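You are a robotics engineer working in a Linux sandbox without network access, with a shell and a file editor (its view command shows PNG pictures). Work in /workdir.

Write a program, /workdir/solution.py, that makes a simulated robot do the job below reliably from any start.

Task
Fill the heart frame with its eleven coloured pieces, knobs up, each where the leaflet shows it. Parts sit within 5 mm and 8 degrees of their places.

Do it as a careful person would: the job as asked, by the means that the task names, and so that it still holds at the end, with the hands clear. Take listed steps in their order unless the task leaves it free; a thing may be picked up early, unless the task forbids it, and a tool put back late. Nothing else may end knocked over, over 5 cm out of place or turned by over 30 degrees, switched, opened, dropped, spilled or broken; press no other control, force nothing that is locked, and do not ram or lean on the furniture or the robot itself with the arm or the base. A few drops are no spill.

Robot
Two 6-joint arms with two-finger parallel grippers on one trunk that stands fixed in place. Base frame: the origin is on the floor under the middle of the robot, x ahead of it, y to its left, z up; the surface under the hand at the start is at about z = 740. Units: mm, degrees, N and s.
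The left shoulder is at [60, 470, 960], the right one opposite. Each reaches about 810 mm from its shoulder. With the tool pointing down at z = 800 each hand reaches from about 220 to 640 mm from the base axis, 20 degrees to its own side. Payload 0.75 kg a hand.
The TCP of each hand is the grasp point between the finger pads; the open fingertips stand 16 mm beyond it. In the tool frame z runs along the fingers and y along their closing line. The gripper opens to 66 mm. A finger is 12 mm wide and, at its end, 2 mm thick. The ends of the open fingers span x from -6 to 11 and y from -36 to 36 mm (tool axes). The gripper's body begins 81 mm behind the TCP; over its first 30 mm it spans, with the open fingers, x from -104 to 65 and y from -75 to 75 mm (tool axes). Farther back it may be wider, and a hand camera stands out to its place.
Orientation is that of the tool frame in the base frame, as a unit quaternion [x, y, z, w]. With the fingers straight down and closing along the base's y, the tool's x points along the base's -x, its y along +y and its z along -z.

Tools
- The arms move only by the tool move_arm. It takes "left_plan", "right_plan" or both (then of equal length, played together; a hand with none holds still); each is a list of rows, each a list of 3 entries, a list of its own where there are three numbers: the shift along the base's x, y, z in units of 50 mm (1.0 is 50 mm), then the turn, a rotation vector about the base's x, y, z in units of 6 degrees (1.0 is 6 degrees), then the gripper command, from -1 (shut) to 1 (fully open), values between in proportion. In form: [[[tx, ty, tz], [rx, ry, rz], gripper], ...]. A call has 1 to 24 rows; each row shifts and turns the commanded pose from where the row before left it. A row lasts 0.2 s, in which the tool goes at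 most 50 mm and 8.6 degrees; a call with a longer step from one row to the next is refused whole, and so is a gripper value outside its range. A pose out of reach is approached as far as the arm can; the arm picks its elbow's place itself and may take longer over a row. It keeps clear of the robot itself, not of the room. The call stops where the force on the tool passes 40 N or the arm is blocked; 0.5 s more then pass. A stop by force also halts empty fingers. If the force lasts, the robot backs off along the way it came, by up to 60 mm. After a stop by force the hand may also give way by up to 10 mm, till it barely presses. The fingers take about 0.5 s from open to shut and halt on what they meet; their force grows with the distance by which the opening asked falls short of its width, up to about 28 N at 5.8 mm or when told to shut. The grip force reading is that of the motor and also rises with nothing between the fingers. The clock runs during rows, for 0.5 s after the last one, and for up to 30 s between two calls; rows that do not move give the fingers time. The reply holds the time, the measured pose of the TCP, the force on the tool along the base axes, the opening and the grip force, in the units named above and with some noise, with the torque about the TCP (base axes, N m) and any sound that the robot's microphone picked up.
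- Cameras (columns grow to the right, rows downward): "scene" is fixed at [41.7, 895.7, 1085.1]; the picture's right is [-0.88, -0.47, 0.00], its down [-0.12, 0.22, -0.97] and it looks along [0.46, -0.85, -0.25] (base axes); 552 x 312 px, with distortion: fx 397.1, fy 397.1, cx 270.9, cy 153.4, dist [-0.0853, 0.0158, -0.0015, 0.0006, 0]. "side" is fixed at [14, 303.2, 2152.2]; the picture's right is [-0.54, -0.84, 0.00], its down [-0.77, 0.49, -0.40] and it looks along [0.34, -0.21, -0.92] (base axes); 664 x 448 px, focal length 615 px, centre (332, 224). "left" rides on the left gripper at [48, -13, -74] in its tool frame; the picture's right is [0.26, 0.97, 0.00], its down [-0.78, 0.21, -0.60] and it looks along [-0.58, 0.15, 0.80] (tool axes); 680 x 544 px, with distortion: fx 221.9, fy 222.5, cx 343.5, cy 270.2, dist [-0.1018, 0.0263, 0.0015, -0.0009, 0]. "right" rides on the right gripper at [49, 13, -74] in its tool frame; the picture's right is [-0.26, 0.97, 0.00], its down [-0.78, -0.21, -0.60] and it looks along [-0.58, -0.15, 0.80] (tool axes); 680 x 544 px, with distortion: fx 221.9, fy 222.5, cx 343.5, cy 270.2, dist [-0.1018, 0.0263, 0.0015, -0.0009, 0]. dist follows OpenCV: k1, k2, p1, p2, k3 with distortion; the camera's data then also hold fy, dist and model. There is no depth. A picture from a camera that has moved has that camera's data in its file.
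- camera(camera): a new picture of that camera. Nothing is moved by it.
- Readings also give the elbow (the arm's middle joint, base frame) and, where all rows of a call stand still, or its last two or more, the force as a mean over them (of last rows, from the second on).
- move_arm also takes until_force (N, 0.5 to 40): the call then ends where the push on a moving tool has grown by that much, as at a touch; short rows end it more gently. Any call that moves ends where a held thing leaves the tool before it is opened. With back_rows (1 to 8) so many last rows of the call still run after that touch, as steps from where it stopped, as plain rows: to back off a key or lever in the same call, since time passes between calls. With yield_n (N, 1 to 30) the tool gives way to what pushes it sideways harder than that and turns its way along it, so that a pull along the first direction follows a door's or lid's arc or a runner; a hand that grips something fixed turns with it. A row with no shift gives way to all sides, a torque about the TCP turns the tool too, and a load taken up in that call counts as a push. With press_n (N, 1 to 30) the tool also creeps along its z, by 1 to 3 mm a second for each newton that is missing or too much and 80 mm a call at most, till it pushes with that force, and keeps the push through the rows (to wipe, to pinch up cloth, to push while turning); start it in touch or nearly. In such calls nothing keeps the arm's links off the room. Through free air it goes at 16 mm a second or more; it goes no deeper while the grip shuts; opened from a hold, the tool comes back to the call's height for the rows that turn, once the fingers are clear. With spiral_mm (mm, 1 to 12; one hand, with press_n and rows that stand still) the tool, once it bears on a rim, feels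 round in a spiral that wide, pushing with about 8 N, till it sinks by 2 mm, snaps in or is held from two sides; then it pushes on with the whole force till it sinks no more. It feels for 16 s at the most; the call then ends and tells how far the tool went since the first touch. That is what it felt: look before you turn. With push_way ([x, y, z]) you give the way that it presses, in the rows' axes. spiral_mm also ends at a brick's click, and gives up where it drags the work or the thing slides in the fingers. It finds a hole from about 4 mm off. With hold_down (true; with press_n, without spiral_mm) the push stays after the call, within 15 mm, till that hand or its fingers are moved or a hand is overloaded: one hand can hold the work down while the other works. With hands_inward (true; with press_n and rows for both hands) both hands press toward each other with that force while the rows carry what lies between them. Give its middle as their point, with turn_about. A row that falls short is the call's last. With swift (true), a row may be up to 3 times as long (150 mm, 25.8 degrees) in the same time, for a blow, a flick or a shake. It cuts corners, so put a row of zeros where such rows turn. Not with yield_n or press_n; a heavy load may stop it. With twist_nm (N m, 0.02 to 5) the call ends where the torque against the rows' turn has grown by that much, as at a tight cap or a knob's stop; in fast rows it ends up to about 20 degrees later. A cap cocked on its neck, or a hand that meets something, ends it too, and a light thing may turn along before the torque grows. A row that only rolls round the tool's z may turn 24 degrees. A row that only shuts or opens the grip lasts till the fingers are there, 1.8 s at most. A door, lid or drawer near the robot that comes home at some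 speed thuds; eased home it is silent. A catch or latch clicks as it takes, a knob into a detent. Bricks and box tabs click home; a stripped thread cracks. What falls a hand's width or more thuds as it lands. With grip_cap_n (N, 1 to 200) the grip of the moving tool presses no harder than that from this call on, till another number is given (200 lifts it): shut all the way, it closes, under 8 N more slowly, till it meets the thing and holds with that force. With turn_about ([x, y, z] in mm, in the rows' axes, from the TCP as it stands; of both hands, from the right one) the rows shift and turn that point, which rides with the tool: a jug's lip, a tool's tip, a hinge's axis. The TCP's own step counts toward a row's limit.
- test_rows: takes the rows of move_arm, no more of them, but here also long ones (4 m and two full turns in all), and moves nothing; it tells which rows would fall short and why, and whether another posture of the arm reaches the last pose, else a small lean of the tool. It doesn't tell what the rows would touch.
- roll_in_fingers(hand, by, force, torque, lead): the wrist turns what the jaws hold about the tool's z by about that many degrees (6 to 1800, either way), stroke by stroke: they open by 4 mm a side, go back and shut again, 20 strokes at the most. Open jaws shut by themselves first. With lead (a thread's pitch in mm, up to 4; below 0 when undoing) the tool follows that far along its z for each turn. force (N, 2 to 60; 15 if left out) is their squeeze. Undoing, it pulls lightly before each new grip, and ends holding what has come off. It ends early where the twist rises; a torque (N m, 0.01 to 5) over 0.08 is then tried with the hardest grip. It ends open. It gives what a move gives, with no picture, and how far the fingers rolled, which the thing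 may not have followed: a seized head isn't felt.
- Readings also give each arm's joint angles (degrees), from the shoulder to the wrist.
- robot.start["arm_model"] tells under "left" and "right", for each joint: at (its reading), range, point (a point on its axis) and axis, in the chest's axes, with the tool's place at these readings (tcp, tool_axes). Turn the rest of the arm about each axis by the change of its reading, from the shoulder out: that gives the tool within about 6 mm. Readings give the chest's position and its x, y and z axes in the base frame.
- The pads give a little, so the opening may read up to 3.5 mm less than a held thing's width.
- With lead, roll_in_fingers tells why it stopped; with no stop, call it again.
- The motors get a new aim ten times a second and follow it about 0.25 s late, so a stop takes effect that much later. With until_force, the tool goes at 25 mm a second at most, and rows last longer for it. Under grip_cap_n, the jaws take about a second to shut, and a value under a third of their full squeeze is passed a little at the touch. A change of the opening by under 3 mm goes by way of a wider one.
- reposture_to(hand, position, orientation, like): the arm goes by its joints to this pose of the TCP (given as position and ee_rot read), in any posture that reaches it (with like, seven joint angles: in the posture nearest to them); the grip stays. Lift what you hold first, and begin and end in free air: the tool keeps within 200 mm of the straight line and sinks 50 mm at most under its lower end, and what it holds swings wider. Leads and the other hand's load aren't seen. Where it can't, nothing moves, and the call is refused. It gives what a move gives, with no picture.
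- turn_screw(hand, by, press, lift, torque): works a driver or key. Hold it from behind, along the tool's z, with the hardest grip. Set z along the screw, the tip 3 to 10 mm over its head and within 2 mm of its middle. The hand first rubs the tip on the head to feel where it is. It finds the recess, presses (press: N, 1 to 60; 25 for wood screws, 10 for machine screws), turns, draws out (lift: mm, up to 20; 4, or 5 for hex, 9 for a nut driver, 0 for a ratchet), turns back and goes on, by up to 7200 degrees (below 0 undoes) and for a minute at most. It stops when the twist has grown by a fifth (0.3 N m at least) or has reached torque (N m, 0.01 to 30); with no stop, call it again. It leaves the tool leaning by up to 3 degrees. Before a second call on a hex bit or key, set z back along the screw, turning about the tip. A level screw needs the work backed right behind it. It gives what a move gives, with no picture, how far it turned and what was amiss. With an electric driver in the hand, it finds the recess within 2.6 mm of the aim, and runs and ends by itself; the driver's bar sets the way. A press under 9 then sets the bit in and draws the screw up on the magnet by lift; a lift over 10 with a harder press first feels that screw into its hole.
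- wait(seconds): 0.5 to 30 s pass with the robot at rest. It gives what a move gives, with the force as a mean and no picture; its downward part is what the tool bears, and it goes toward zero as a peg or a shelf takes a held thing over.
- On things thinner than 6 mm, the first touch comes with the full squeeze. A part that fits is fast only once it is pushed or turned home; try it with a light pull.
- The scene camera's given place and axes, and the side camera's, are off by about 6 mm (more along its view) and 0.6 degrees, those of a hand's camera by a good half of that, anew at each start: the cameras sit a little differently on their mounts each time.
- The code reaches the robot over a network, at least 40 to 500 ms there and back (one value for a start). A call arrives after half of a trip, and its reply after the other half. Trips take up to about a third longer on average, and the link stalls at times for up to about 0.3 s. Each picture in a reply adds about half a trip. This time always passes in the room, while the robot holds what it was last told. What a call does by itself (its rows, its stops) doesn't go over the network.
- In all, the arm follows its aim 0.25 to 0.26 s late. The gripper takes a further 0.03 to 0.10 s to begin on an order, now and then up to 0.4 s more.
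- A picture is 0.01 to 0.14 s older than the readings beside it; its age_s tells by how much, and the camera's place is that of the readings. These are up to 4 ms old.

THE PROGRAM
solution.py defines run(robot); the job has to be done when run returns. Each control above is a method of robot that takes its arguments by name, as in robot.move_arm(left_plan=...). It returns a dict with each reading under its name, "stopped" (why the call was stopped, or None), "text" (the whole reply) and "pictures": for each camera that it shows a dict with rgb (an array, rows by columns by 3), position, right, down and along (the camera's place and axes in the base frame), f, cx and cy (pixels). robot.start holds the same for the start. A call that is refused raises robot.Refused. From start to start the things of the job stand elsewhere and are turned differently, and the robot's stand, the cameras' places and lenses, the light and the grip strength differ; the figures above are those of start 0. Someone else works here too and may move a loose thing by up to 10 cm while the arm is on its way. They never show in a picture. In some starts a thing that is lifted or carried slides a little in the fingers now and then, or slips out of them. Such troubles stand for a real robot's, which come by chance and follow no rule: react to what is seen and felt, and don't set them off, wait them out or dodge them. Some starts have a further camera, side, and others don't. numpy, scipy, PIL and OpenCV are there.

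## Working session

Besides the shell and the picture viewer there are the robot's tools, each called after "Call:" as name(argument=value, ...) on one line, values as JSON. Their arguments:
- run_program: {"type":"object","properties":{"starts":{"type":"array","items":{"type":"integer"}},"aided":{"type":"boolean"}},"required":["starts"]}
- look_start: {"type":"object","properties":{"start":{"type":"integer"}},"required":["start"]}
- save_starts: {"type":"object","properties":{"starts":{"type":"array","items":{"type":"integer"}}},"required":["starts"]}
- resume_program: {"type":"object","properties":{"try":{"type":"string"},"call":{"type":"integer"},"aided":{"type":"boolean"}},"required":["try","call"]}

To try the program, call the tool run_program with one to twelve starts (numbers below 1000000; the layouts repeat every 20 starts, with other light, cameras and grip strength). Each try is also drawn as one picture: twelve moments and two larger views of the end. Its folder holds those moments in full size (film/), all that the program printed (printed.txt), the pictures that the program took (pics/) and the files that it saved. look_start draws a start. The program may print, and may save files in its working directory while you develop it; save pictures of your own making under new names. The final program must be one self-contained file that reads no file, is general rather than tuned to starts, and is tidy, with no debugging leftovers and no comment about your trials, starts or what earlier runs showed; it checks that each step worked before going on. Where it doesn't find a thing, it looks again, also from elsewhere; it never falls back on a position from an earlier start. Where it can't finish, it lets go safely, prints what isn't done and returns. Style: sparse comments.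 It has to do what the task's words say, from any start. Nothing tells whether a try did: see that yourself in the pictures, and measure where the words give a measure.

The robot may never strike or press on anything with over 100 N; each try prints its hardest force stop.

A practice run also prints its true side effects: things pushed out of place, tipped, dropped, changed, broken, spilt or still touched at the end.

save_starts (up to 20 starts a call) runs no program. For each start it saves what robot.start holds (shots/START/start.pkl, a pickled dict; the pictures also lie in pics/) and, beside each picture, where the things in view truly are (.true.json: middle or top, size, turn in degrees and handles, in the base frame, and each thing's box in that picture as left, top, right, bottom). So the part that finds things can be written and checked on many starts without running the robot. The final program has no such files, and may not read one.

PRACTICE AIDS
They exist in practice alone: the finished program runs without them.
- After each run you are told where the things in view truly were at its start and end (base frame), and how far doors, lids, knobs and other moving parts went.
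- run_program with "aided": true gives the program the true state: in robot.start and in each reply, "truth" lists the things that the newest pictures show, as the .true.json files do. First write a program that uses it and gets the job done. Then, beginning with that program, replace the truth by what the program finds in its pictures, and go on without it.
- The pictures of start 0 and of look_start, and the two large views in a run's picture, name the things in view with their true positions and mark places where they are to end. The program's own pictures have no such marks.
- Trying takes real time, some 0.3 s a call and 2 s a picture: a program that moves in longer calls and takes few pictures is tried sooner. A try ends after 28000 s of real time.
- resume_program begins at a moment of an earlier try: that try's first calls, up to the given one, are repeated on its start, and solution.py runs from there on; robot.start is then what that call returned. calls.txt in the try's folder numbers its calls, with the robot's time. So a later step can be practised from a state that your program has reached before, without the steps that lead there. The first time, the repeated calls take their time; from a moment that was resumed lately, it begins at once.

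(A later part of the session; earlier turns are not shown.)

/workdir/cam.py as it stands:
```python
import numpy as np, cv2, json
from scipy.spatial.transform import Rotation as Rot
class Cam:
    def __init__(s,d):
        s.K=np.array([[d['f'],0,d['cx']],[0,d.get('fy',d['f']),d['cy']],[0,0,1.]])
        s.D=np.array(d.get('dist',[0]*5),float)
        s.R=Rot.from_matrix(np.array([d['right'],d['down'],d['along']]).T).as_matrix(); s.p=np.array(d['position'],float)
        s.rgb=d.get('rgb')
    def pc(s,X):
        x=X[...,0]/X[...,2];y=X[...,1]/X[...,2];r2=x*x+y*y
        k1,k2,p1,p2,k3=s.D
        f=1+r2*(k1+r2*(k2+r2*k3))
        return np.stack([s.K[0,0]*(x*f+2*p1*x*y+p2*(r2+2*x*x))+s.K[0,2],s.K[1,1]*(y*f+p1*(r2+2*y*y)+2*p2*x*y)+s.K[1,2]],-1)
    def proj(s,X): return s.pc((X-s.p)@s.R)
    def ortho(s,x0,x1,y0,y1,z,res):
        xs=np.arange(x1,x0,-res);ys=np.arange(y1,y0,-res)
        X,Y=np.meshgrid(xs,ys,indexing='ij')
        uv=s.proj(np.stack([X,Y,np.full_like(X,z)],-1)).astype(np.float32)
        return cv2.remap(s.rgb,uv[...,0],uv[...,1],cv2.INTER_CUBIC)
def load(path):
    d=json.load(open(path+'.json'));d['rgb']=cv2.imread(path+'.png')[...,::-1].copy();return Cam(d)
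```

```bash
cd /workdir && cat geo1.py an1.py an2.py fing2.py solution.py; cat shots/0/pics/000_left.true.json | head -80; cat shots/0/pics/000_left.json
```

```text
import pickle,numpy as np,cv2,sys
from cam import *
from scipy.optimize import least_squares
from scipy.ndimage import gaussian_filter1d
np.set_printoptions(precision=2,suppress=True,linewidth=200)
def heart(a,r,cy,n=48):
    s=np.sqrt(.5)
    pts=[]
    for t in np.linspace(0,1,n): pts.append((a*2*s*t,cy-2*a*s+2*a*s*t))
    for t in np.radians(np.linspace(-45,135,n+1)): pts.append((a*s+r*np.cos(t),cy+a*s+r*np.sin(t)))
    P=np.array(pts); T=np.vstack([np.tile([s,s],(n,1)),np.c_[-np.sin(np.radians(np.linspace(-45,135,n+1))),np.cos(np.radians(np.linspace(-45,135,n+1)))]])
    N=np.c_[T[:,1],-T[:,0]]
    return np.vstack([P,P*[-1,1]]),np.vstack([T,T*[-1,1]]),np.vstack([N,N*[-1,1]])
def heartp(a,r,cy,seg=16,off=0):
    P,T,N=heart(a,r,cy)
    n=48;ang=np.radians(np.linspace(0,180,n+1));w=np.pi/seg
    f=np.cos(w/2)/np.cos((ang%w)-w/2)
    for b in (n,3*n+1): P[b:b+n+1]+=N[b:b+n+1]*(r*(f-1))[:,None]
    return P+N*off,T,N
def model(g):
    out=[]
    for k,(a,r,cy,z) in enumerate([(72.05,72.05+g[5],0,14),(g[0],g[1],g[2],14),(g[0],g[1],g[2],g[3])]):
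        P,T,N=heartp(a,r,cy,16,g[4]*(k==1)); out.append(np.c_[P,np.full(len(P),z),T,np.zeros(len(P)),N,np.full(len(P),k)])
    return np.vstack(out)
def toc(x,X): return Rot.from_rotvec(x[:3]).apply(X)+x[3:]
def measure(c,x,M,W,gray,dark):
    X=toc(x,M[:,:3]);uv=c.pc(X);t=c.pc(toc(x,M[:,:3]+M[:,3:6]*.1))-uv
    n=np.c_[t[:,1],-t[:,0]];n/=np.linalg.norm(n,axis=1)[:,None]
    o=c.pc(toc(x,M[:,:3]+np.c_[M[:,6:8],0*M[:,0]]*.1))-uv;n*=np.sign((n*o).sum(1))[:,None]
    cp=-Rot.from_rotvec(x[:3]).inv().apply(x[3:]);face=((cp[:2]-M[:,:2])*M[:,6:8]).sum(1)/(cp[2]-14)
    k=M[:,8]
    s=np.arange(-W-2,W+2.01,.25)
    pts=(uv[:,None]+s[None,:,None]*n[:,None]).astype(np.float32)
    pr=cv2.remap(gray,pts[...,0],pts[...,1],cv2.INTER_CUBIC)
    dk=cv2.remap(dark,pts[...,0],pts[...,1],cv2.INTER_NEAREST,borderValue=1).max(1)
    d=gaussian_filter1d(pr,2,axis=1,order=1)*4*np.where(k==1,1,-1)[:,None]
    d[:,:8]=0;d[:,-8:]=0
    i=d.argmax(1).clip(1,len(s)-2);r=np.arange(len(i));a,b,cc=d[r,i-1],d[r,i],d[r,i+1]
    off=s[i]+.25*.5*(a-cc)/np.minimum(a-2*b+cc,-1e-6)
    ok=(X[:,2]>20)&(dk==0)&(b>6)&((k==0)|(face<-.2))&(np.abs(X[:,0]/X[:,2])<1.9)&(np.abs(X[:,1]/X[:,2])<1.6)
    return ok,uv+off[:,None]*n,n
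if __name__=='__main__':
    log=pickle.load(open('runs/003_start0/log.pkl','rb'))
    E=[e for e in log if 'pic' in e and (e['tag']=='frame' or e['tag'][0]=='j')]
    Rf=Rot.from_euler('z',-94,degrees=True).as_matrix();pf=np.array([413,13,740.])-Rf@[0,(225/2-72.05*2**.5),0]
    g=np.array([58,58,0,4,1.5,0.])
    V=[]
    for e in E:
        c=Cam(e['pic']);x=np.r_[Rot.from_matrix(c.R.T@Rf).as_rotvec(),c.R.T@(pf-c.p)]
        gray=c.rgb.astype(np.float32).mean(2);dark=cv2.dilate(cv2.morphologyEx((gray<55).astype(np.uint8),cv2.MORPH_OPEN,np.ones((3,3))),np.ones((5,5)))
        M=model(g);x0=x.copy()
        for W in (20,14,8,5,3,2):
            ok,m,n=measure(c,x,M,W,gray,dark)
            if W>10: ok&=M[:,8]<2
            x=least_squares(lambda x:np.r_[((c.pc(toc(x,M[ok,:3]))-m[ok])*n[ok]).sum(1),(x-x0)*[10,10,10,.1,.1,.1]],x,loss='cauchy',f_scale=W/5).x
        V.append([c,x,gray,dark,e])
    FV=[v for v in V if v[4]['tag']=='frame']
    for it in range(4):
        M=model(g);ms=[measure(v[0],v[1],M,2.5,v[2],v[3]) for v in FV]
        def res(y,parts=False):
            M=model(y[:6]);o=[((v[0].pc(toc(y[6+6*i:12+6*i],M[ok,:3]))-m[ok])*n[ok]).sum(1) for i,(v,(ok,m,n)) in enumerate(zip(FV,ms))]
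            return o if parts else np.concatenate(o)
        y=least_squares(res,np.r_[g,np.concatenate([v[1] for v in FV])],loss='cauchy',f_scale=.4,max_nfev=8).x
        g=y[:6];print(g,np.array([np.median(abs(o)) for o in res(y,True)]))
        for i,v in enumerate(FV):v[1]=y[6+6*i:12+6*i]
    A=np.full((len(FV),len(M)),np.nan)
    for i,(o,(ok,m,n)) in enumerate(zip(res(y,True),ms)):A[i,ok]=o
    print(np.nanmedian(A,0).reshape(6,-1)[[0,2,4]][:,48:])
    M=model(g)
    for v in V:
        c,x=v[:2]
        for W in (3,2):
            ok,m,n=measure(c,x,M,W,v[2],v[3]);x=least_squares(lambda x:((c.pc(toc(x,M[ok,:3]))-m[ok])*n[ok]).sum(1),x,loss='cauchy',f_scale=.4).x
        v[4]['x']=x;del v[4]['pic']['rgb']
    pickle.dump(([v[4] for v in V],Rf,pf),open('tmp/views3.pkl','wb'))
import pickle,numpy as np
from kin import *
from cam import *
from scipy.optimize import least_squares
np.set_printoptions(precision=2,suppress=True,linewidth=200)
V,Rf,pf=pickle.load(open('tmp/views3.pkl','rb'))
s=pickle.load(open('shots/0/start.pkl','rb'));KK={h:Kin(s,h) for h in('left','right')}
for e in V:
    h=e['hand'];K=KK[h];r=e['r'];c=Cam(e['pic']);x=e['x']
    Rc=Rf@Rot.from_rotvec(x[:3]).as_matrix().T;pc=pf-Rc@x[3:]
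    pt=np.array(r[h+'_position']);Rt=Rot.from_quat(r[h+'_ee_rot']).as_matrix()
    dR=Rc@c.R.T;ptrue=pc+dR@(pt-c.p)
    q=K.ik(pt,Rt,np.array(r[h+'_joint angles'])[J]);qt=K.ik(ptrue,dR@Rt,q)
    e['q']=q;e['ptrue']=ptrue;e['Rtrue']=dR@Rt
    if h=='left' or e['tag']=='frame': print(h[0],e['tag'][:2],q,ptrue-pt,Rot.from_matrix(dR).as_rotvec(degrees=True))
pickle.dump(V,open('tmp/views3b.pkl','wb'))
import pickle,numpy as np,sys
from kin import *
np.set_printoptions(precision=2,suppress=True,linewidth=220)
s=pickle.load(open(f'shots/{sys.argv[2]}/start.pkl','rb'));KK={h:Kin(s,h) for h in('left','right')}
log=pickle.load(open(sys.argv[1]+'/log.pkl','rb'))
D=[]
for e in log:
    if 'pic' in e or e['hand']!='left': continue
    h=e['hand'];K=KK[h];r=e['r']
    q=np.array(r[h+'_joint angles'])[J]
    qm=K.ik(np.array(r[h+'_position']),Rot.from_quat(r[h+'_ee_rot']).as_matrix(),q)
    qc=K.ik(e['cp'],e['cR'],q)
    Jm=K.fk(q,True)[2];tau=Jm[:3].T@np.array(r[h+'_contact_force'])*180/np.pi/1000+Jm[3:].T@np.array(r[h+'_moment'])
    D.append((e['tag'],q,qm,qc,tau,np.array(r[h+'_position'])-e['cp']))
for j in range(6):
    d=[x for x in D if x[0]==f'j{j}']
    if not d: continue
    print('joint',j,'q',d[0][1]);print(' cmd',np.array([x[3][j] for x in d])-d[0][3][j]);print(' q  ',np.array([x[1][j] for x in d])-d[0][3][j]);print(' qm ',np.array([x[2][j] for x in d])-d[0][3][j]);print(' tau',np.array([x[4][j] for x in d]))
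E=np.array([x[3]-(x[1]+x[2])/2 for x in D]);T=np.array([x[4] for x in D])
for j in range(6):
    c=np.polyfit(E[:,j],T[:,j],1);print(j,c,np.std(T[:,j]-np.polyval(c,E[:,j])),np.corrcoef(E[:,j],T[:,j])[0,1])
for x in D:
    if x[0][0] in 'dzw':print(x[0],x[3]-(x[1]+x[2])/2,x[5])
import pickle,numpy as np,cv2,copy
from cam import *
from scipy.optimize import least_squares
from scipy.ndimage import gaussian_filter1d
from scipy.sparse import lil_matrix
np.set_printoptions(precision=2,suppress=True,linewidth=200)
def toolcam(p,r,h):
    c=Cam(p);R=Rot.from_quat(r[h+'_ee_rot']).as_matrix();c.p=R.T@(c.p-r[h+'_position']);c.R=R.T@c.R;c.w=r[h+'_width'];c.h=h;c.p=np.array([48.5,-13*(1 if h=='left' else -1),-74.]);c.R=Rot.from_rotvec([-31.16,-23.94,72.41] if h=='left' else [-25.66,-33.35,100.83],degrees=True).as_matrix();return c
S=[pickle.load(open(f'shots/{i}/start.pkl','rb')) for i in range(20)]
C=[toolcam(s['pictures'][h],s,h) for s in S for h in('left','right')];own=list(range(40))
log=pickle.load(open('runs/003_start0/log.pkl','rb'))
L=[toolcam(e['pic'],e['r'],'left') for e in log if 'pic' in e and e['hand']=='left'];print(np.mean([c.p for c in L],0),np.std([c.p for c in L],0),C[0].p)
log=pickle.load(open('runs/005_start0/log.pkl','rb'))
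for e in log:
    if 'pic' in e and e['tag'] in 'abm':
        c=toolcam(e['pic'],e['r'],'left');c.p=C[0].p;c.R=C[0].R;C.append(c);own.append(0)
for k,w in (('045',16.4),('049',65.8),('053',0.2)):
    c=load(f'runs/002_start0/pics/{k}_left');c.p=C[0].p;c.R=C[0].R;c.w=w;C.append(c);own.append(0)
G0=np.array([[8.25,3.1,13.9],[18.3,24.7,-36],[9.8,.1,13.9],[-2.4,.1,13.2],[-2.4,0,13.2],[-26,6.5,-52]])
def mount(c,x):
    c=copy.copy(c);c.R=c.R@Rot.from_rotvec(x[:3],degrees=True).as_matrix();c.p=c.p+x[3:];return c
TT=[np.linspace(.05,.85,24),np.linspace(.25,.75,4),np.linspace(.05,.9,24)]
def pts(G,w,d=0):
    X=np.vstack([G[2*i]+(t+d)[:,None]*(G[2*i+1]-G[2*i]) for i,t in enumerate(TT)])+[0,w/2,0]
    return np.vstack([X*[1,-1,1],X])
n1=sum(map(len,TT))
def measure(c,G,W):
    uv=c.proj(pts(G,c.w));t=c.proj(pts(G,c.w,.01))-uv;n=np.c_[t[:,1],-t[:,0]];n/=np.linalg.norm(n,axis=1)[:,None]
    n*=np.r_[-np.ones(24),np.ones(28),np.ones(24),-np.ones(28)][:,None]
    n[24:28]*=np.sign(n[24:28,:1]);n[76:80]*=-np.sign(n[76:80,:1])
    n[:24]*=-np.sign(n[:24,1:]);n[52:76]*=-np.sign(n[52:76,1:]);n[28:52]*=np.sign(n[28:52,:1]);n[80:]*=-np.sign(n[80:,:1])
    s=np.arange(-W-2,W+2.01,.25);p=(uv[:,None]+s[None,:,None]*n[:,None]).astype(np.float32)
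    pr=cv2.remap(np.minimum(c.rgb.max(2),255).astype(np.float32),p[...,0],p[...,1],cv2.INTER_CUBIC)
    d=gaussian_filter1d(pr,2,axis=1,order=1)*4
    d*=(np.minimum(np.roll(pr,8,1),np.roll(pr,-8,1))<70)
    d[:,:8]=0;d[:,-8:]=0
    i=d.argmax(1).clip(1,len(s)-2);r=np.arange(len(i));a,b,cc=d[r,i-1],d[r,i],d[r,i+1]
    off=s[i]+.25*.5*(a-cc)/np.minimum(a-2*b+cc,-1e-6)
    ok=b>8
    if c.w<30: ok[24:52]=False
    if c.w<10: ok[76:]=False
    return ok,uv+off[:,None]*n,n
sig=np.array([.3,.3,.3,2.5,2.5,2.5])
xs=np.zeros((40,6));G=G0.copy()
for it,W in enumerate((24,10,3,2,2)):
    ms=[measure(mount(c,xs[o]),G,W) for c,o in zip(C,own)]
    def one(c,x,G,m): return ((mount(c,x).proj(pts(G,c.w))-m[1])*m[2]).sum(1)[m[0]]
    if it<2:
        for k in range(40): xs[k]=least_squares(lambda x:np.r_[one(C[k],x,G,ms[k]),x/sig*.5],xs[k],loss='cauchy',f_scale=W/6).x
        continue
    wt=[1/np.sqrt(1+(one(c,xs[o],G,m)/(W/5))**2) for c,o,m in zip(C,own,ms)]
    def res(y):
        G=y[:18].reshape(6,3);x=y[18:].reshape(40,6)
        return np.concatenate([one(c,x[o],G,m)*w for c,o,m,w in zip(C,own,ms,wt)]+[(x/sig).ravel()*.7,(G-G0).ravel()*.1,(G[[1,5],2]-[-36,-52]),[G[0,2]-G[2,2],G[3,0]-G[4,0],G[3,2]-G[4,2],G[2,1]-G[3,1]]])
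    y=np.r_[G.ravel(),xs.ravel()];y=least_squares(res,y,method='lm',max_nfev=1100).x
    G=y[:18].reshape(6,3);xs=y[18:].reshape(40,6);print(G.ravel(),np.median(abs(res(y))))
print(G);print(xs.mean(0),xs.std(0));print(xs[:6]);print([m[0].sum() for m in ms]);print(np.array([np.median(abs(one(c,xs[o],G,m))) for c,o,m in zip(C,own,ms)]))
P=np.array([c.p for c in C[:40]]);print(np.std((P+xs[:,3:])[::2],0),np.mean((P+xs[:,3:])[::2],0),np.mean((P+xs[:,3:])[1::2],0))
import numpy as np
from scipy.spatial.transform import Rotation as Rot
J=[0,1,3,4,5,6]
class Kin:
    def __init__(s,start,hand):
        m=start['arm_model'][hand]
        s.at=np.array(m['at'])[J]; s.pt=np.array(m['point'])[J]+[0,0,960.]
        s.ax=np.array(m['axis'])[J]; s.ax/=np.linalg.norm(s.ax,axis=1)[:,None]
        s.tcp=np.array(m['tcp'])+[0,0,960.]
        s.R0=Rot.from_matrix(np.array(m['tool_axes']).T).as_matrix()
    def fk(s,q,jac=False):
        R=np.eye(3);t=np.zeros(3);A=[];P=[]
        for i in range(6):
            A.append(R@s.ax[i]);P.append(R@s.pt[i]+t)
            r=Rot.from_rotvec(s.ax[i]*np.radians(q[i]-s.at[i])).as_matrix()
            t=t+R@(s.pt[i]-r@s.pt[i]);R=R@r
        p=R@s.tcp+t;Rt=R@s.R0
        if jac:
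            A=np.array(A);P=np.array(P)
            return p,Rt,np.vstack([np.cross(A,p-P).T*np.pi/180,A.T])
        return p,Rt
    def ik(s,p,R,q):
        q=np.array(q,float)
        for _ in range(20):
            pp,RR,Jm=s.fk(q,True)
            e=np.r_[p-pp,Rot.from_matrix(R@RR.T).as_rotvec(degrees=True)]
            q+=np.linalg.solve(Jm,e)
            if abs(e).max()<1e-5:break
        return q
def pose(yaw,lean=0):
    return (Rot.from_euler('z',yaw,degrees=True)*Rot.from_euler('y',180-lean,degrees=True)).as_matrix()
class Arm:
    def __init__(s,robot,hand,log):
        s.robot=robot;s.hand=hand;s.log=log;s.K=Kin(robot.start,hand);s.r=robot.start
        s.p=np.array(s.r[hand+'_position']);s.R=Rot.from_quat(s.r[hand+'_ee_rot']).as_matrix();s.g=1
    def q(s):
        r=s.r;h=s.hand
        return s.K.ik(np.array(r[h+'_position']),Rot.from_quat(r[h+'_ee_rot']).as_matrix(),np.array(r[h+'_joint angles'])[J])
    def rec(s,tag,r):
        s.r=r;s.log.append(dict(tag=tag,hand=s.hand,cp=s.p.copy(),cR=s.R.copy(),r=dict(r)))
        if r['stopped']:print(tag,r['stopped'])
    def rep(s,p,R):
        s.p=np.array(p,float);s.R=R
        s.rec('rep',s.robot.reposture_to(hand=s.hand,position=list(map(float,p)),orientation=list(Rot.from_matrix(R).as_quat())))
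    def go(s,p,R=None,g=None,tag='go',step=40,still=0,**kw):
        R=s.R if R is None else R
        if g is not None:s.g=g
        d=np.array(p,float)-s.p;rv=Rot.from_matrix(R@s.R.T).as_rotvec(degrees=True)
        n=int(max(1,np.ceil(np.linalg.norm(d)/step),np.ceil(np.linalg.norm(rv)/8.4)))
        rows=[[list(d/n/50),list(rv/n/6),s.g]]*n+[[[0,0,0],[0,0,0],s.g]]*still
        s.p=np.array(p,float);s.R=R
        for i in range(0,len(rows),24):
            r=s.robot.move_arm(**{s.hand+'_plan':rows[i:i+24]},**kw)
        s.rec(tag,r)
    def pic(s,tag='pic'):
        r=s.robot.camera(camera=s.hand)
        s.log.append(dict(tag=tag,hand=s.hand,pic=r['pictures'][s.hand],r=dict(s.r),cp=s.p.copy(),cR=s.R.copy(),truth=r.get('truth')))
        return r['pictures'][s.hand]
import pickle
def run(robot):
    log=[]
    A={h:Arm(robot,h,log) for h in ('left','right')}
    def pos(a): return np.array(a.r[a.hand+'_position'])
    def show(a,t): r=a.r;h=a.hand;print(t,pos(a),r[h+'_contact_force'],r[h+'_width'],r[h+'_gripper_force'],r['stopped'])
    def servo(a,p,n=3,**kw):
        for i in range(n):
            a.go(a.p+(np.array(p)-pos(a)),step=10,**kw)
        show(a,'servo')
    try:
        a=A['left'];b=A['right']
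        Rl=Rot.from_rotvec([1.4,1,0],degrees=True).as_matrix()
        k=np.array([328,198])+Rot.from_euler('z',-15,degrees=True).apply([0,6.7,0])[:2]+[0,3.5]
        a.go([k[0],k[1],830],Rl@pose(0),g=0);a.pic('a')
        servo(a,[k[0],k[1],800],2);a.pic('b')
        servo(a,[k[0],k[1],776],2);a.pic('c')
        a.go(a.p,g=-1,still=3);show(a,'shut');a.pic('d');print(a.r['text'])
        a.go(a.p+[0,0,40],step=10);show(a,'lift');a.pic('e')
        a.go([370,60,880],step=30);a.pic('f')
        b.go([370,-130,900],pose(90,50));b.pic('g')
        b.go([370,-60,900],pose(90,50));b.pic('g');show(b,'b')
        b.go([370,-30,875],pose(90,60));b.pic('g');show(b,'b')
        a.go(a.p,Rl@pose(-60));b.pic('g')
        a.go(a.p,Rl@pose(60));b.pic('g')
        b.go([330,-300,950],pose(0))
        a.go([400,13,830],Rl@pose(11));a.pic('h')
        servo(a,[400,13,795],2);a.pic('i')
        for i in range(10):
            a.go(a.p-[0,0,2]);show(a,'down')
        a.pic('j')
        a.go(a.p+[0,0,6]);show(a,'up')
        for i in range(16):
            a.go(a.p-[5 if i<8 else 2,0,0]);show(a,'push')
            if i%4==3:a.pic('k')
        a.go(a.p,g=0);show(a,'open');a.pic('l')
        a.go(a.p+[0,0,60]);a.pic('m')
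    finally:
      pickle.dump(log,open('log.pkl','wb'))
{"time_s": 0.0, "things": [{"name": "heart frame", "centre": [413.0, 13.0, 747.0], "size": [246.0, 225.0, 14.0], "yaw": -94.0, "tilt": 0, "foot_top_z": [740.0, 754.0], "box": [175, 110, 333, 268]}, {"name": "red square", "centre": [665.0, -305.0, 754.0], "size": [81.0, 81.0, 28.0], "yaw": 166.0, "tilt": 0, "foot_top_z": [740.0, 768.0]}, {"name": "yellow triangle", "centre": [328.0, 198.0, 754.0], "size": [80.0, 40.0, 28.0], "yaw": -15.0, "tilt": 0, "foot_top_z": [740.0, 768.0], "box": [388, 155, 432, 206]}, {"name": "blue rhomboid", "centre": [522.0, 451.0, 754.0], "size": [121.0, 40.0, 28.0], "yaw": 150.0, "tilt": 0, "foot_top_z": [740.0, 768.0]}, {"name": "white triangle", "centre": [458.0, -205.0, 754.0], "size": [80.0, 40.0, 28.0], "yaw": 127.0, "tilt": 0, "foot_top_z": [740.0, 768.0], "box": [107, 174, 152, 210]}, {"name": "green triangle", "centre": [569.0, 203.0, 754.0], "size": [80.0, 40.0, 28.0], "yaw": -107.0, "tilt": 0, "foot_top_z": [740.0, 768.0], "box": [330, 289, 362, 311]}, {"name": "purple triangle", "centre": [551.0, -240.0, 754.0], "size": [80.0, 40.0, 28.0], "yaw": -110.0, "tilt": 0, "foot_top_z": [740.0, 768.0], "box": [90, 212, 124, 230]}, {"name": "orange quadrant", "centre": [602.0, 329.0, 754.0], "size": [57.0, 81.0, 28.0], "yaw": 0.0, "tilt": 0, "foot_top_z": [740.0, 768.0], "box": [383, 310, 417, 331]}, {"name": "teal wedge", "centre": [324.0, 341.0, 754.0], "size": [40.0, 57.0, 28.0], "yaw": -73.0, "tilt": 0, "foot_top_z": [740.0, 768.0], "box": [470, 182, 508, 222]}, {"name": "pink wedge", "centre": [609.0, -456.0, 754.0], "size": [40.0, 57.0, 28.0], "yaw": 93.0, "tilt": 0, "foot_top_z": [740.0, 768.0]}, {"name": "black quadrant", "centre": [440.0, 210.0, 754.0], "size": [81.0, 57.0, 28.0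], "yaw": -94.0, "tilt": 0, "foot_top_z": [740.0, 768.0], "box": [354, 227, 398, 260]}, {"name": "brown quadrant", "centre": [353.0, -268.0, 754.0], "size": [57.0, 81.0, 28.0], "yaw": -111.0, "tilt": 0, "foot_top_z": [740.0, 768.0], "box": [-50, 27, 68, 126]}]}{"position": [280.6, 111.4, 1073.7], "right": [-0.2527, 0.9674, 0.0147], "down": [0.7836, 0.1957, 0.5895], "along": [0.5674, 0.1606, -0.8076], "f": 221.9, "cx": 343.5, "cy": 270.2, "fy": 222.5, "dist": [-0.1018, 0.0263, 0.0015, -0.0009, 0], "model": "radial", "age_s": 0.026}
```

View /workdir/start0/pics/000_side.png

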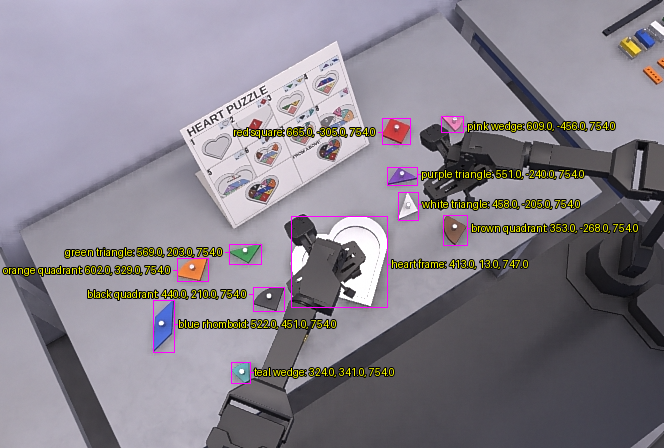

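View /workdir/shots/0/pics/000_left.png

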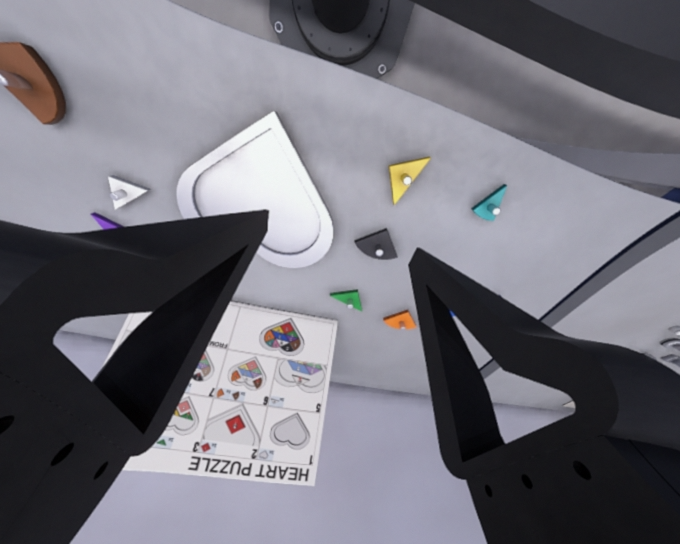

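View /workdir/shots/0/pics/000_scene.png

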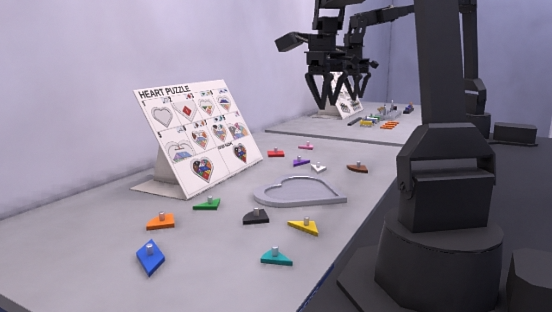

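```bash
cd /workdir && ls runs/005_start0/pics; cat runs/005_start0/printed.txt | head -70; python3 -c "
import pickle
log=pickle.load(open('runs/005_start0/log.pkl','rb'))
print([(i,e['tag'],e['hand']) for i,e in enumerate(log) if 'pic' in e])
"
```

```text
000_left.json
000_left.png
000_right.json
000_right.png
000_scene.json
000_scene.png
000_side.json
000_side.png
002_left.json
002_left.png
005_left.json
005_left.png
009_left.json
009_left.png
011_left.json
011_left.png
013_left.json
013_left.png
016_left.json
016_left.png
019_right.json
019_right.png
021_right.json
021_right.png
023_right.json
023_right.png
026_right.json
026_right.png
028_right.json
028_right.png
032_left.json
032_left.png
035_left.json
035_left.png
048_left.json
048_left.png
055_left.json
055_left.png
061_left.json
061_left.png
066_left.json
066_left.png
072_left.json
072_left.png
074_left.json
074_left.png
077_left.json
077_left.png
servo [329.6 208.6 798. ] [1.0, -0.1, 1.3] 33.1 0.0 None
servo [330.1 207.9 775.9] [0.7, -0.8, 1.0] 33.1 0.0 None
shut [329. 209. 775.] [-1.0, 1.0, 3.5] 10.7 27.9 None
t: 8.9
left_position: [329.0, 209.0, 775.0]
left_ee_rot: [-0.002, 1.0, 0.007, -0.008]
left_contact_force: [-1.0, 1.0, 3.5]
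left_mean force: [-1.4, 1.02, 2.41]
left_moment: [-0.02, -0.08, 0.0]
left_width: 10.7
left_gripper_force: 27.9
left_joint angles: [44.1, 26.0, 0.0, 113.7, 0.1, 41.5, 44.2]
left_elbow: [189.3, 342.6, 1201.5]
right_position: [359.5, -212.1, 980.2]
right_ee_rot: [-0.003, 1.0, -0.006, -0.004]
right_contact_force: [0.1, -0.2, -0.8]
right_mean force: [-0.34, -0.79, -0.28]
right_moment: [0.04, -0.03, 0.0]
right_width: 66.0
right_gripper_force: 0.0
right_joint angles: [40.8, 9.0, 0.0, 93.9, -0.2, 77.9, 40.5]
right_elbow: [139.6, -400.8, 1245.6]
left joints allow a turn about the tool's z of: [220.0, -130.0]
chest position: [0.2, 0.0, 960.0]
chest axes: [[1.0, 0.0, 0.0], [0.0, 1.0, 0.0], [0.0, 0.0, 1.0]]
lift [325.2 213.4 802.5] [-0.5, -0.1, -3.6] 10.7 28.1 None
b [364.6 -62.  900.7] [-1.9, -1.3, 0.6] 66.0 0.0 None
b [367.7 -32.6 875.5] [-2.3, -1.1, 1.5] 66.0 0.1 None
servo [401.3  11.8 794.7] [-4.2, 6.5, -0.1] 10.8 27.8 None
down [401.3  11.7 794.7] [-2.9, 4.4, 0.2] 10.8 28.4 None
down [401.1  11.1 793.6] [-1.2, 2.9, 0.7] 10.8 27.9 None
down [400.5  11.1 790.7] [-3.0, 2.7, 1.2] 10.8 28.0 None
down [400.8  10.3 790.2] [0.3, 1.2, 0.8] 10.8 27.9 None
down [400.8  10.2 787.1] [-0.7, 2.1, 1.2] 10.8 28.3 None
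down [401.1  10.1 786.1] [-0.7, 1.6, 0.6] 10.8 27.8 None
down [400.8  10.3 783.2] [-1.1, 0.2, 0.7] 10.8 28.0 None
down [401.2   9.7 783. ] [1.0, -0.4, 0.3] 10.8 28.0 None
down [400.9   9.7 781.9] [-1.8, 2.5, 4.6] 10.8 27.9 None
down [401.2   9.3 781.8] [-2.2, 3.6, 7.0] 10.8 28.4 None
up [401.2   9.3 781.7] [0.5, 0.0, 3.5] 10.8 27.7 None
push [400.5  10.2 781.7] [5.2, -7.2, 6.0] 10.8 28.1 None
push [397.5  12.2 781.8] [5.6, -6.3, 4.9] 10.8 28.2 None
push [394.4  13.1 781.7] [6.4, -5.5, 4.6] 10.8 27.9 None
push [389.   13.7 781.6] [6.5, -5.7, 5.5] 10.8 27.8 None
push [385.1  13.9 781.6] [4.6, -4.8, 4.8] 10.8 28.1 None
push [380.6  13.7 781.7] [6.1, -4.9, 5.2] 10.8 27.6 None
push [375.4  13.6 781.9] [5.0, -4.4, 5.1] 10.8 27.6 None
push [370.1  13.3 781.7] [6.2, -4.5, 5.0] 10.8 27.3 None
push [369.2  13.6 781.7] [5.6, -5.4, 5.4] 10.8 28.4 None
push [367.1  13.7 781.5] [5.6, -4.8, 5.1] 10.8 28.2 None
push [366.2  13.9 781.7] [6.1, -5.4, 4.8] 10.8 28.3 None
push [366.   14.2 781.7] [6.8, -6.7, 3.9] 10.8 28.0 None
push [365.9  14.4 781.7] [7.4, -7.8, 4.6] 10.8 28.5 None
push [365.9  14.9 781.8] [8.8, -7.5, 4.0] 10.8 28.0 None
push [365.7  15.4 781.8] [9.7, -7.9, 3.5] 10.8 27.7 None
push [365.2  16.7 781.8] [10.6, -8.1, 2.4] 10.8 28.6 None
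open [343.2   8.8 779.5] [1.0, -3.1, -1.3] 33.0 0.2 None
[(1, 'a', 'left'), (4, 'b', 'left'), (7, 'c', 'left'), (9, 'd', 'left'), (11, 'e', 'left'), (13, 'f', 'left'), (15, 'g', 'right'), (17, 'g', 'right'), (19, 'g', 'right'), (21, 'g', 'right'), (23, 'g', 'right'), (26, 'h', 'left'), (29, 'i', 'left'), (40, 'j', 'left'), (46, 'k', 'left'), (51, 'k', 'left'), (56, 'k', 'left'), (61, 'k', 'left'), (63, 'l', 'left'), (65, 'm', 'left')]
```

```bash
cd /workdir && python3 -c "
import cv2,numpy as np
I=[cv2.imread(f'runs/005_start0/pics/{k}_left.png') for k in ('002','005','011','035','048','074')]
cv2.imwrite('tmp/a.png',np.vstack([np.hstack(I[:3]),np.hstack(I[3:])]))
"
```

```text
(no output)
```

View /workdir/tmp/a.png

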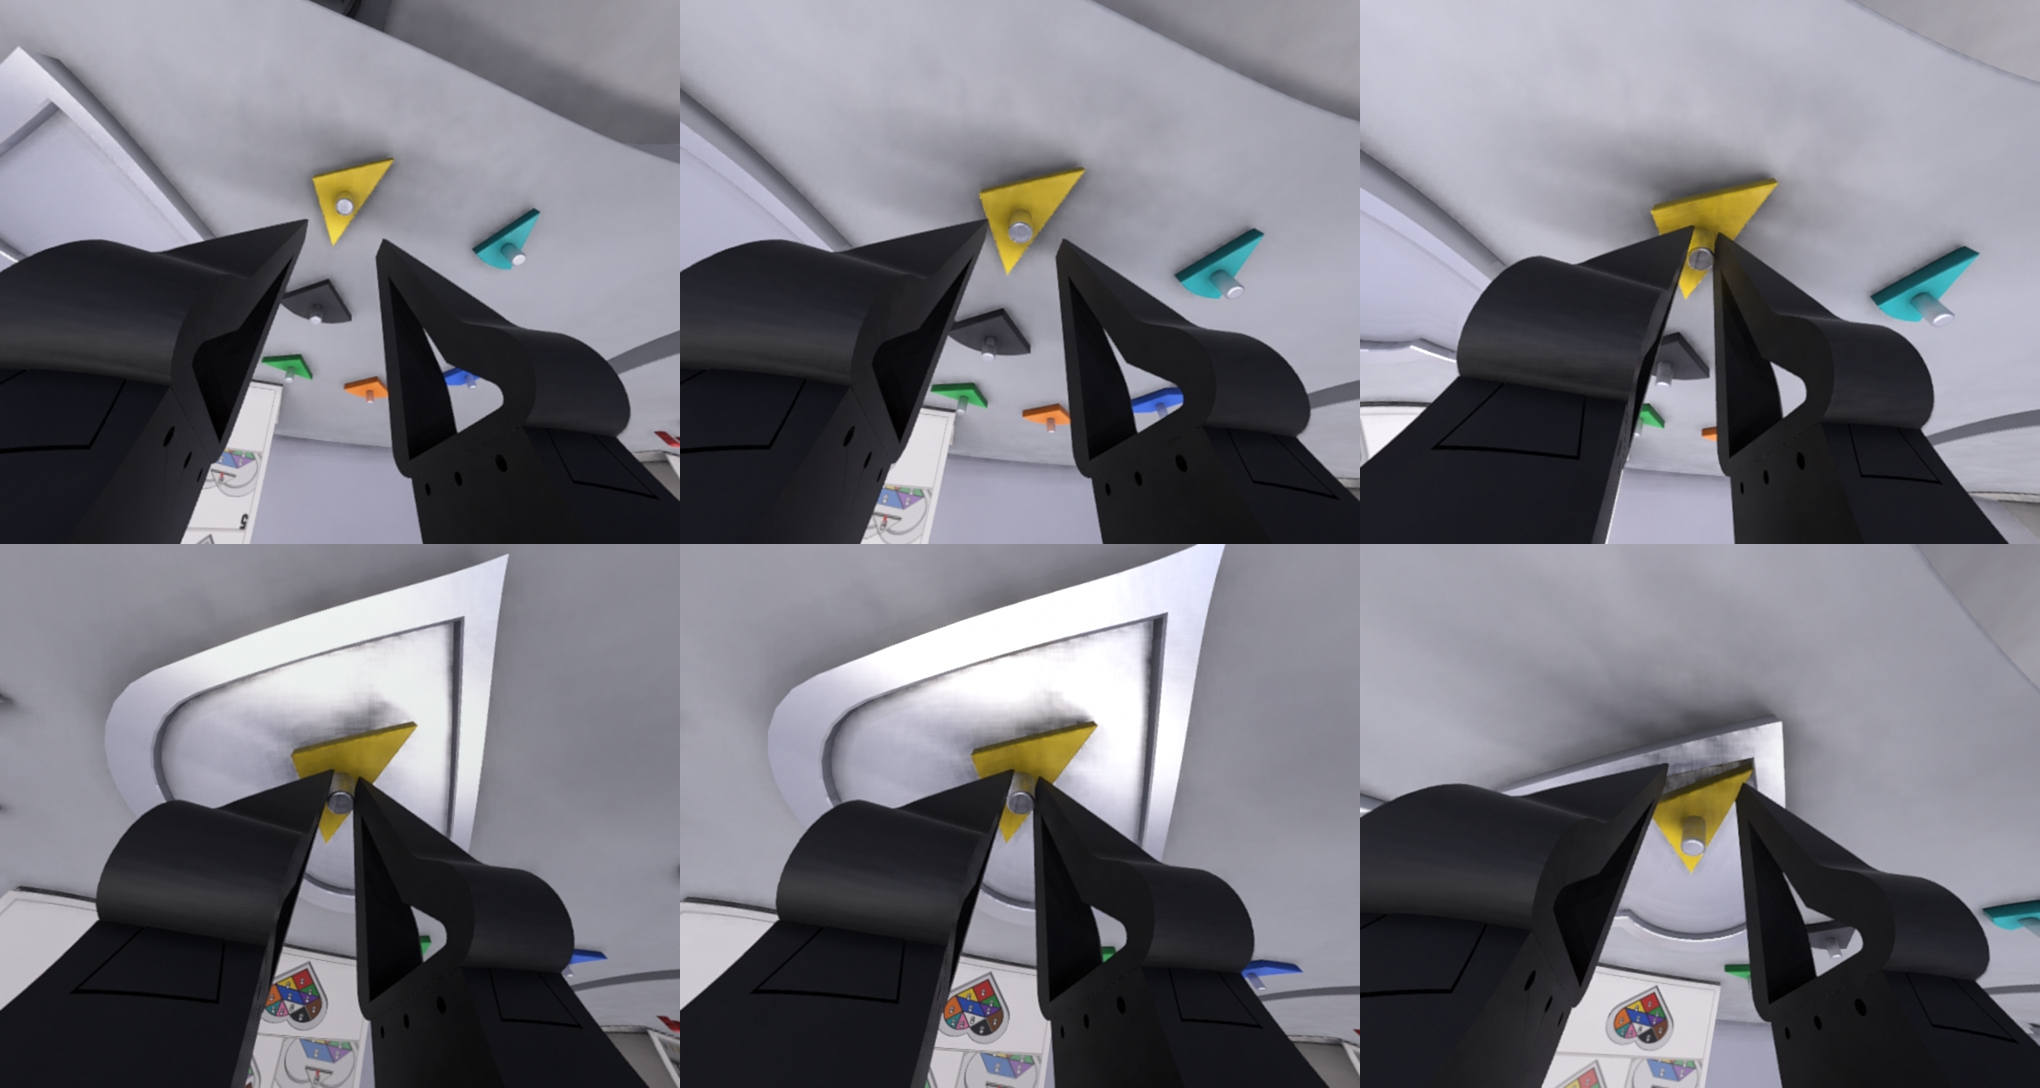

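```bash
cd /workdir && cat > col.py <<'EOF'
import pickle,json,numpy as np,cv2
from cam import *
np.set_printoptions(precision=2,suppress=True,linewidth=200)
st={}
tiles=[]
for i in range(20):
    for cam in ('left','right'):
        c=load(f'shots/{i}/pics/000_{cam}');T=json.load(open(f'shots/{i}/pics/000_{cam}.true.json'))['things']
        for t in T:
            if 'box' not in t or 'frame' in t['name'] or 'leaf' in t['name']: continue
            l,tp,r,b=t['box']
            if l<8 or tp<8 or r>670 or b>535 or r-l<24: continue
            im=c.rgb[tp-6:b+6,l-6:r+6].astype(float)
            ring=np.vstack([im[:3].reshape(-1,3),im[-3:].reshape(-1,3),im[:,:3].reshape(-1,3),im[:,-3:].reshape(-1,3)])
            if (ring.max(1)<60).mean()>.02: continue
            g=np.median(ring,0);px=(im/g).reshape(-1,3);d=np.linalg.norm(px-1,axis=1)
            sel=px[d>np.percentile(d,80)]
            st.setdefault(t['name'],[]).append(np.r_[np.median(sel,0),g])
for k,v in st.items():
    v=np.array(v);a=v[:,0]-(v[:,1]+v[:,2])/2;b=(v[:,1]-v[:,2])*.866
    h=np.degrees(np.arctan2(b,a));ch=np.hypot(a,b)/v[:,:3].max(1)
    print(k,len(v),np.median(v[:,:3],0),'hue',np.percentile(h,[0,50,100]),'sat',np.percentile(ch,[0,50,100]),'max',np.percentile(v[:,:3].max(1),[0,50,100]))
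G=np.vstack([np.array(v)[:,3:] for v in st.values()]);print(np.percentile(G,[0,10,50,90,100],axis=0))
for i in range(20):
    c=load(f'shots/{i}/pics/000_side');T=json.load(open(f'shots/{i}/pics/000_side.true.json'))['things']
    s=pickle.load(open(f'shots/{i}/start.pkl','rb'))
    c=load(f'shots/{i}/pics/000_scene');T=json.load(open(f'shots/{i}/pics/000_scene.true.json'))['things']
    if i==0: print([t['name'] for t in T])
EOF
python3 col.py; python3 - <<'EOF'
import json,glob
for i in range(20):
    for f in sorted(glob.glob(f'/workdir/shots/{i}/pics/*.true.json')):
        T=json.load(open(f))['things']
        for t in T:
            if 'leaf' in t['name'] and 'side' in f: print(i,t)
EOF
```

```text
yellow triangle 21 [1.32 1.2  0.58] hue [48.93 50.87 64.77] sat [0.39 0.53 0.67] max [1.15 1.32 1.44]
white triangle 18 [1.4  1.4  1.33] hue [48.77 56.46 99.61] sat [0.03 0.05 0.1 ] max [1.31 1.4  1.5 ]
green triangle 17 [0.39 0.87 0.5 ] hue [131.28 132.84 135.72] sat [0.47 0.5  0.53] max [0.84 0.87 0.91]
teal wedge 15 [0.46 0.84 0.84] hue [-179.99  178.44  179.4 ] sat [0.34 0.44 0.58] max [0.7  0.84 1.03]
black quadrant 22 [0.41 0.41 0.43] hue [-127.75 -110.2    12.96] sat [0.01 0.04 0.06] max [0.36 0.43 0.67]
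red square 8 [1.21 0.37 0.36] hue [0.13 0.38 0.95] sat [0.63 0.7  0.71] max [1.17 1.21 1.23]
purple triangle 20 [0.73 0.51 0.99] hue [-96.68 -90.85 -87.01] sat [0.26 0.41 0.46] max [0.81 0.99 1.05]
brown quadrant 25 [0.84 0.62 0.51] hue [20.09 21.44 23.76] sat [0.28 0.34 0.42] max [0.65 0.84 0.93]
blue rhomboid 4 [0.4  0.63 1.13] hue [-137.45 -136.46 -135.24] sat [0.5  0.58 0.61] max [1.11 1.13 1.19]
orange quadrant 9 [1.35 0.78 0.33] hue [23.38 26.09 30.  ] sat [0.53 0.65 0.66] max [1.15 1.35 1.41]
pink wedge 17 [1.37 0.82 1.05] hue [-40.9  -24.9   -8.86] sat [0.12 0.32 0.35] max [0.85 1.37 1.48]
[[130.  135.  147. ]
 [150.5 152.  166. ]
 [171.5 171.  185. ]
 [203.5 199.  216. ]
 [236.  224.  251.5]]
['heart frame', 'red square', 'yellow triangle', 'blue rhomboid', 'white triangle', 'green triangle', 'purple triangle', 'orange quadrant', 'teal wedge', 'pink wedge', 'black quadrant', 'brown quadrant']
1 {'name': 'leaflet', 'centre': [717.0, 78.0, 873.0], 'size': [420.0, 193.0, 265.0], 'yaw': -99.0, 'tilt': 0, 'foot_top_z': [740.0, 1005.0], 'box': [134, 16, 359, 218]}
5 {'name': 'leaflet', 'centre': [736.0, 10.0, 873.0], 'size': [420.0, 193.0, 265.0], 'yaw': -85.0, 'tilt': 0, 'foot_top_z': [740.0, 1005.0], 'box': [0, 261, 306, 448]}
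6 {'name': 'leaflet', 'centre': [674.0, 34.0, 873.0], 'size': [420.0, 193.0, 265.0], 'yaw': -87.0, 'tilt': 0, 'foot_top_z': [740.0, 1005.0], 'box': [164, 317, 456, 448]}
9 {'name': 'leaflet', 'centre': [711.0, -23.0, 873.0], 'size': [420.0, 193.0, 265.0], 'yaw': -89.0, 'tilt': 0, 'foot_top_z': [740.0, 1005.0], 'box': [158, 128, 256, 318]}
11 {'name': 'leaflet', 'centre': [730.0, -81.0, 873.0], 'size': [420.0, 193.0, 265.0], 'yaw': -86.0, 'tilt': 0, 'foot_top_z': [740.0, 1005.0], 'box': [177, 0, 418, 188]}
12 {'name': 'leaflet', 'centre': [691.0, -49.0, 873.0], 'size': [420.0, 193.0, 265.0], 'yaw': -87.0, 'tilt': 0, 'foot_top_z': [740.0, 1005.0], 'box': [168, 192, 335, 392]}
13 {'name': 'leaflet', 'centre': [749.0, -46.0, 873.0], 'size': [420.0, 193.0, 265.0], 'yaw': -91.0, 'tilt': 0, 'foot_top_z': [740.0, 1005.0], 'box': [122, 157, 268, 354]}
14 {'name': 'leaflet', 'centre': [660.0, -174.0, 873.0], 'size': [420.0, 193.0, 265.0], 'yaw': -88.0, 'tilt': 0, 'foot_top_z': [740.0, 1005.0], 'box': [335, 202, 495, 398]}
16 {'name': 'leaflet', 'centre': [732.0, -137.0, 873.0], 'size': [420.0, 193.0, 265.0], 'yaw': -91.0, 'tilt': 0, 'foot_top_z': [740.0, 1005.0], 'box': [227, 359, 501, 448]}
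17 {'name': 'leaflet', 'centre': [717.0, 7.0, 873.0], 'size': [420.0, 193.0, 265.0], 'yaw': -97.0, 'tilt': 0, 'foot_top_z': [740.0, 1005.0], 'box': [276, 42, 468, 209]}
18 {'name': 'leaflet', 'centre': [756.0, -156.0, 873.0], 'size': [420.0, 193.0, 265.0], 'yaw': -98.0, 'tilt': 0, 'foot_top_z': [740.0, 1005.0], 'box': [118, 255, 339, 426]}
19 {'name': 'leaflet', 'centre': [734.0, -84.0, 873.0], 'size': [420.0, 193.0, 265.0], 'yaw': -85.0, 'tilt': 0, 'foot_top_z': [740.0, 1005.0], 'box': [378, 42, 607, 259]}
```

```bash
cd /workdir && cat > leaf.py <<'EOF'
import pickle,json,numpy as np,cv2
from cam import *
out=[]
for i in range(20):
    best=None
    for cam in ('left','right','scene','side'):
        c=load(f'shots/{i}/pics/000_{cam}');im=c.rgb.astype(np.float32)
        sat=(im.max(2)-im.min(2))>70
        # densest multi-colour blob
        hsv=cv2.cvtColor(c.rgb,cv2.COLOR_RGB2HSV);H=hsv[...,0]
        sc=1
        for lo,hi in ((0,5),(20,32),(55,80),(105,118),(8,16)):
            m=(sat&(H>=lo)&(H<=hi)).astype(np.float32);sc=sc*np.minimum(cv2.GaussianBlur(m,(0,0),9),.05)
        y,x=np.unravel_index(sc.argmax(),sc.shape)
        if best is None or sc.max()>best[0]: best=(sc.max(),cv2.getRectSubPix(c.rgb,(70,70),(float(x),float(y))),cam)
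    t=cv2.resize(best[1][...,::-1],(350,350),interpolation=cv2.INTER_CUBIC);cv2.putText(t,f'{i} {best[2]}',(5,20),0,.6,(0,0,255),2);out.append(t)
cv2.imwrite('tmp/a.png',np.vstack([np.hstack(out[5*k:5*k+5]) for k in range(4)]))
EOF
python3 leaf.py
```

```text
(no output)
```

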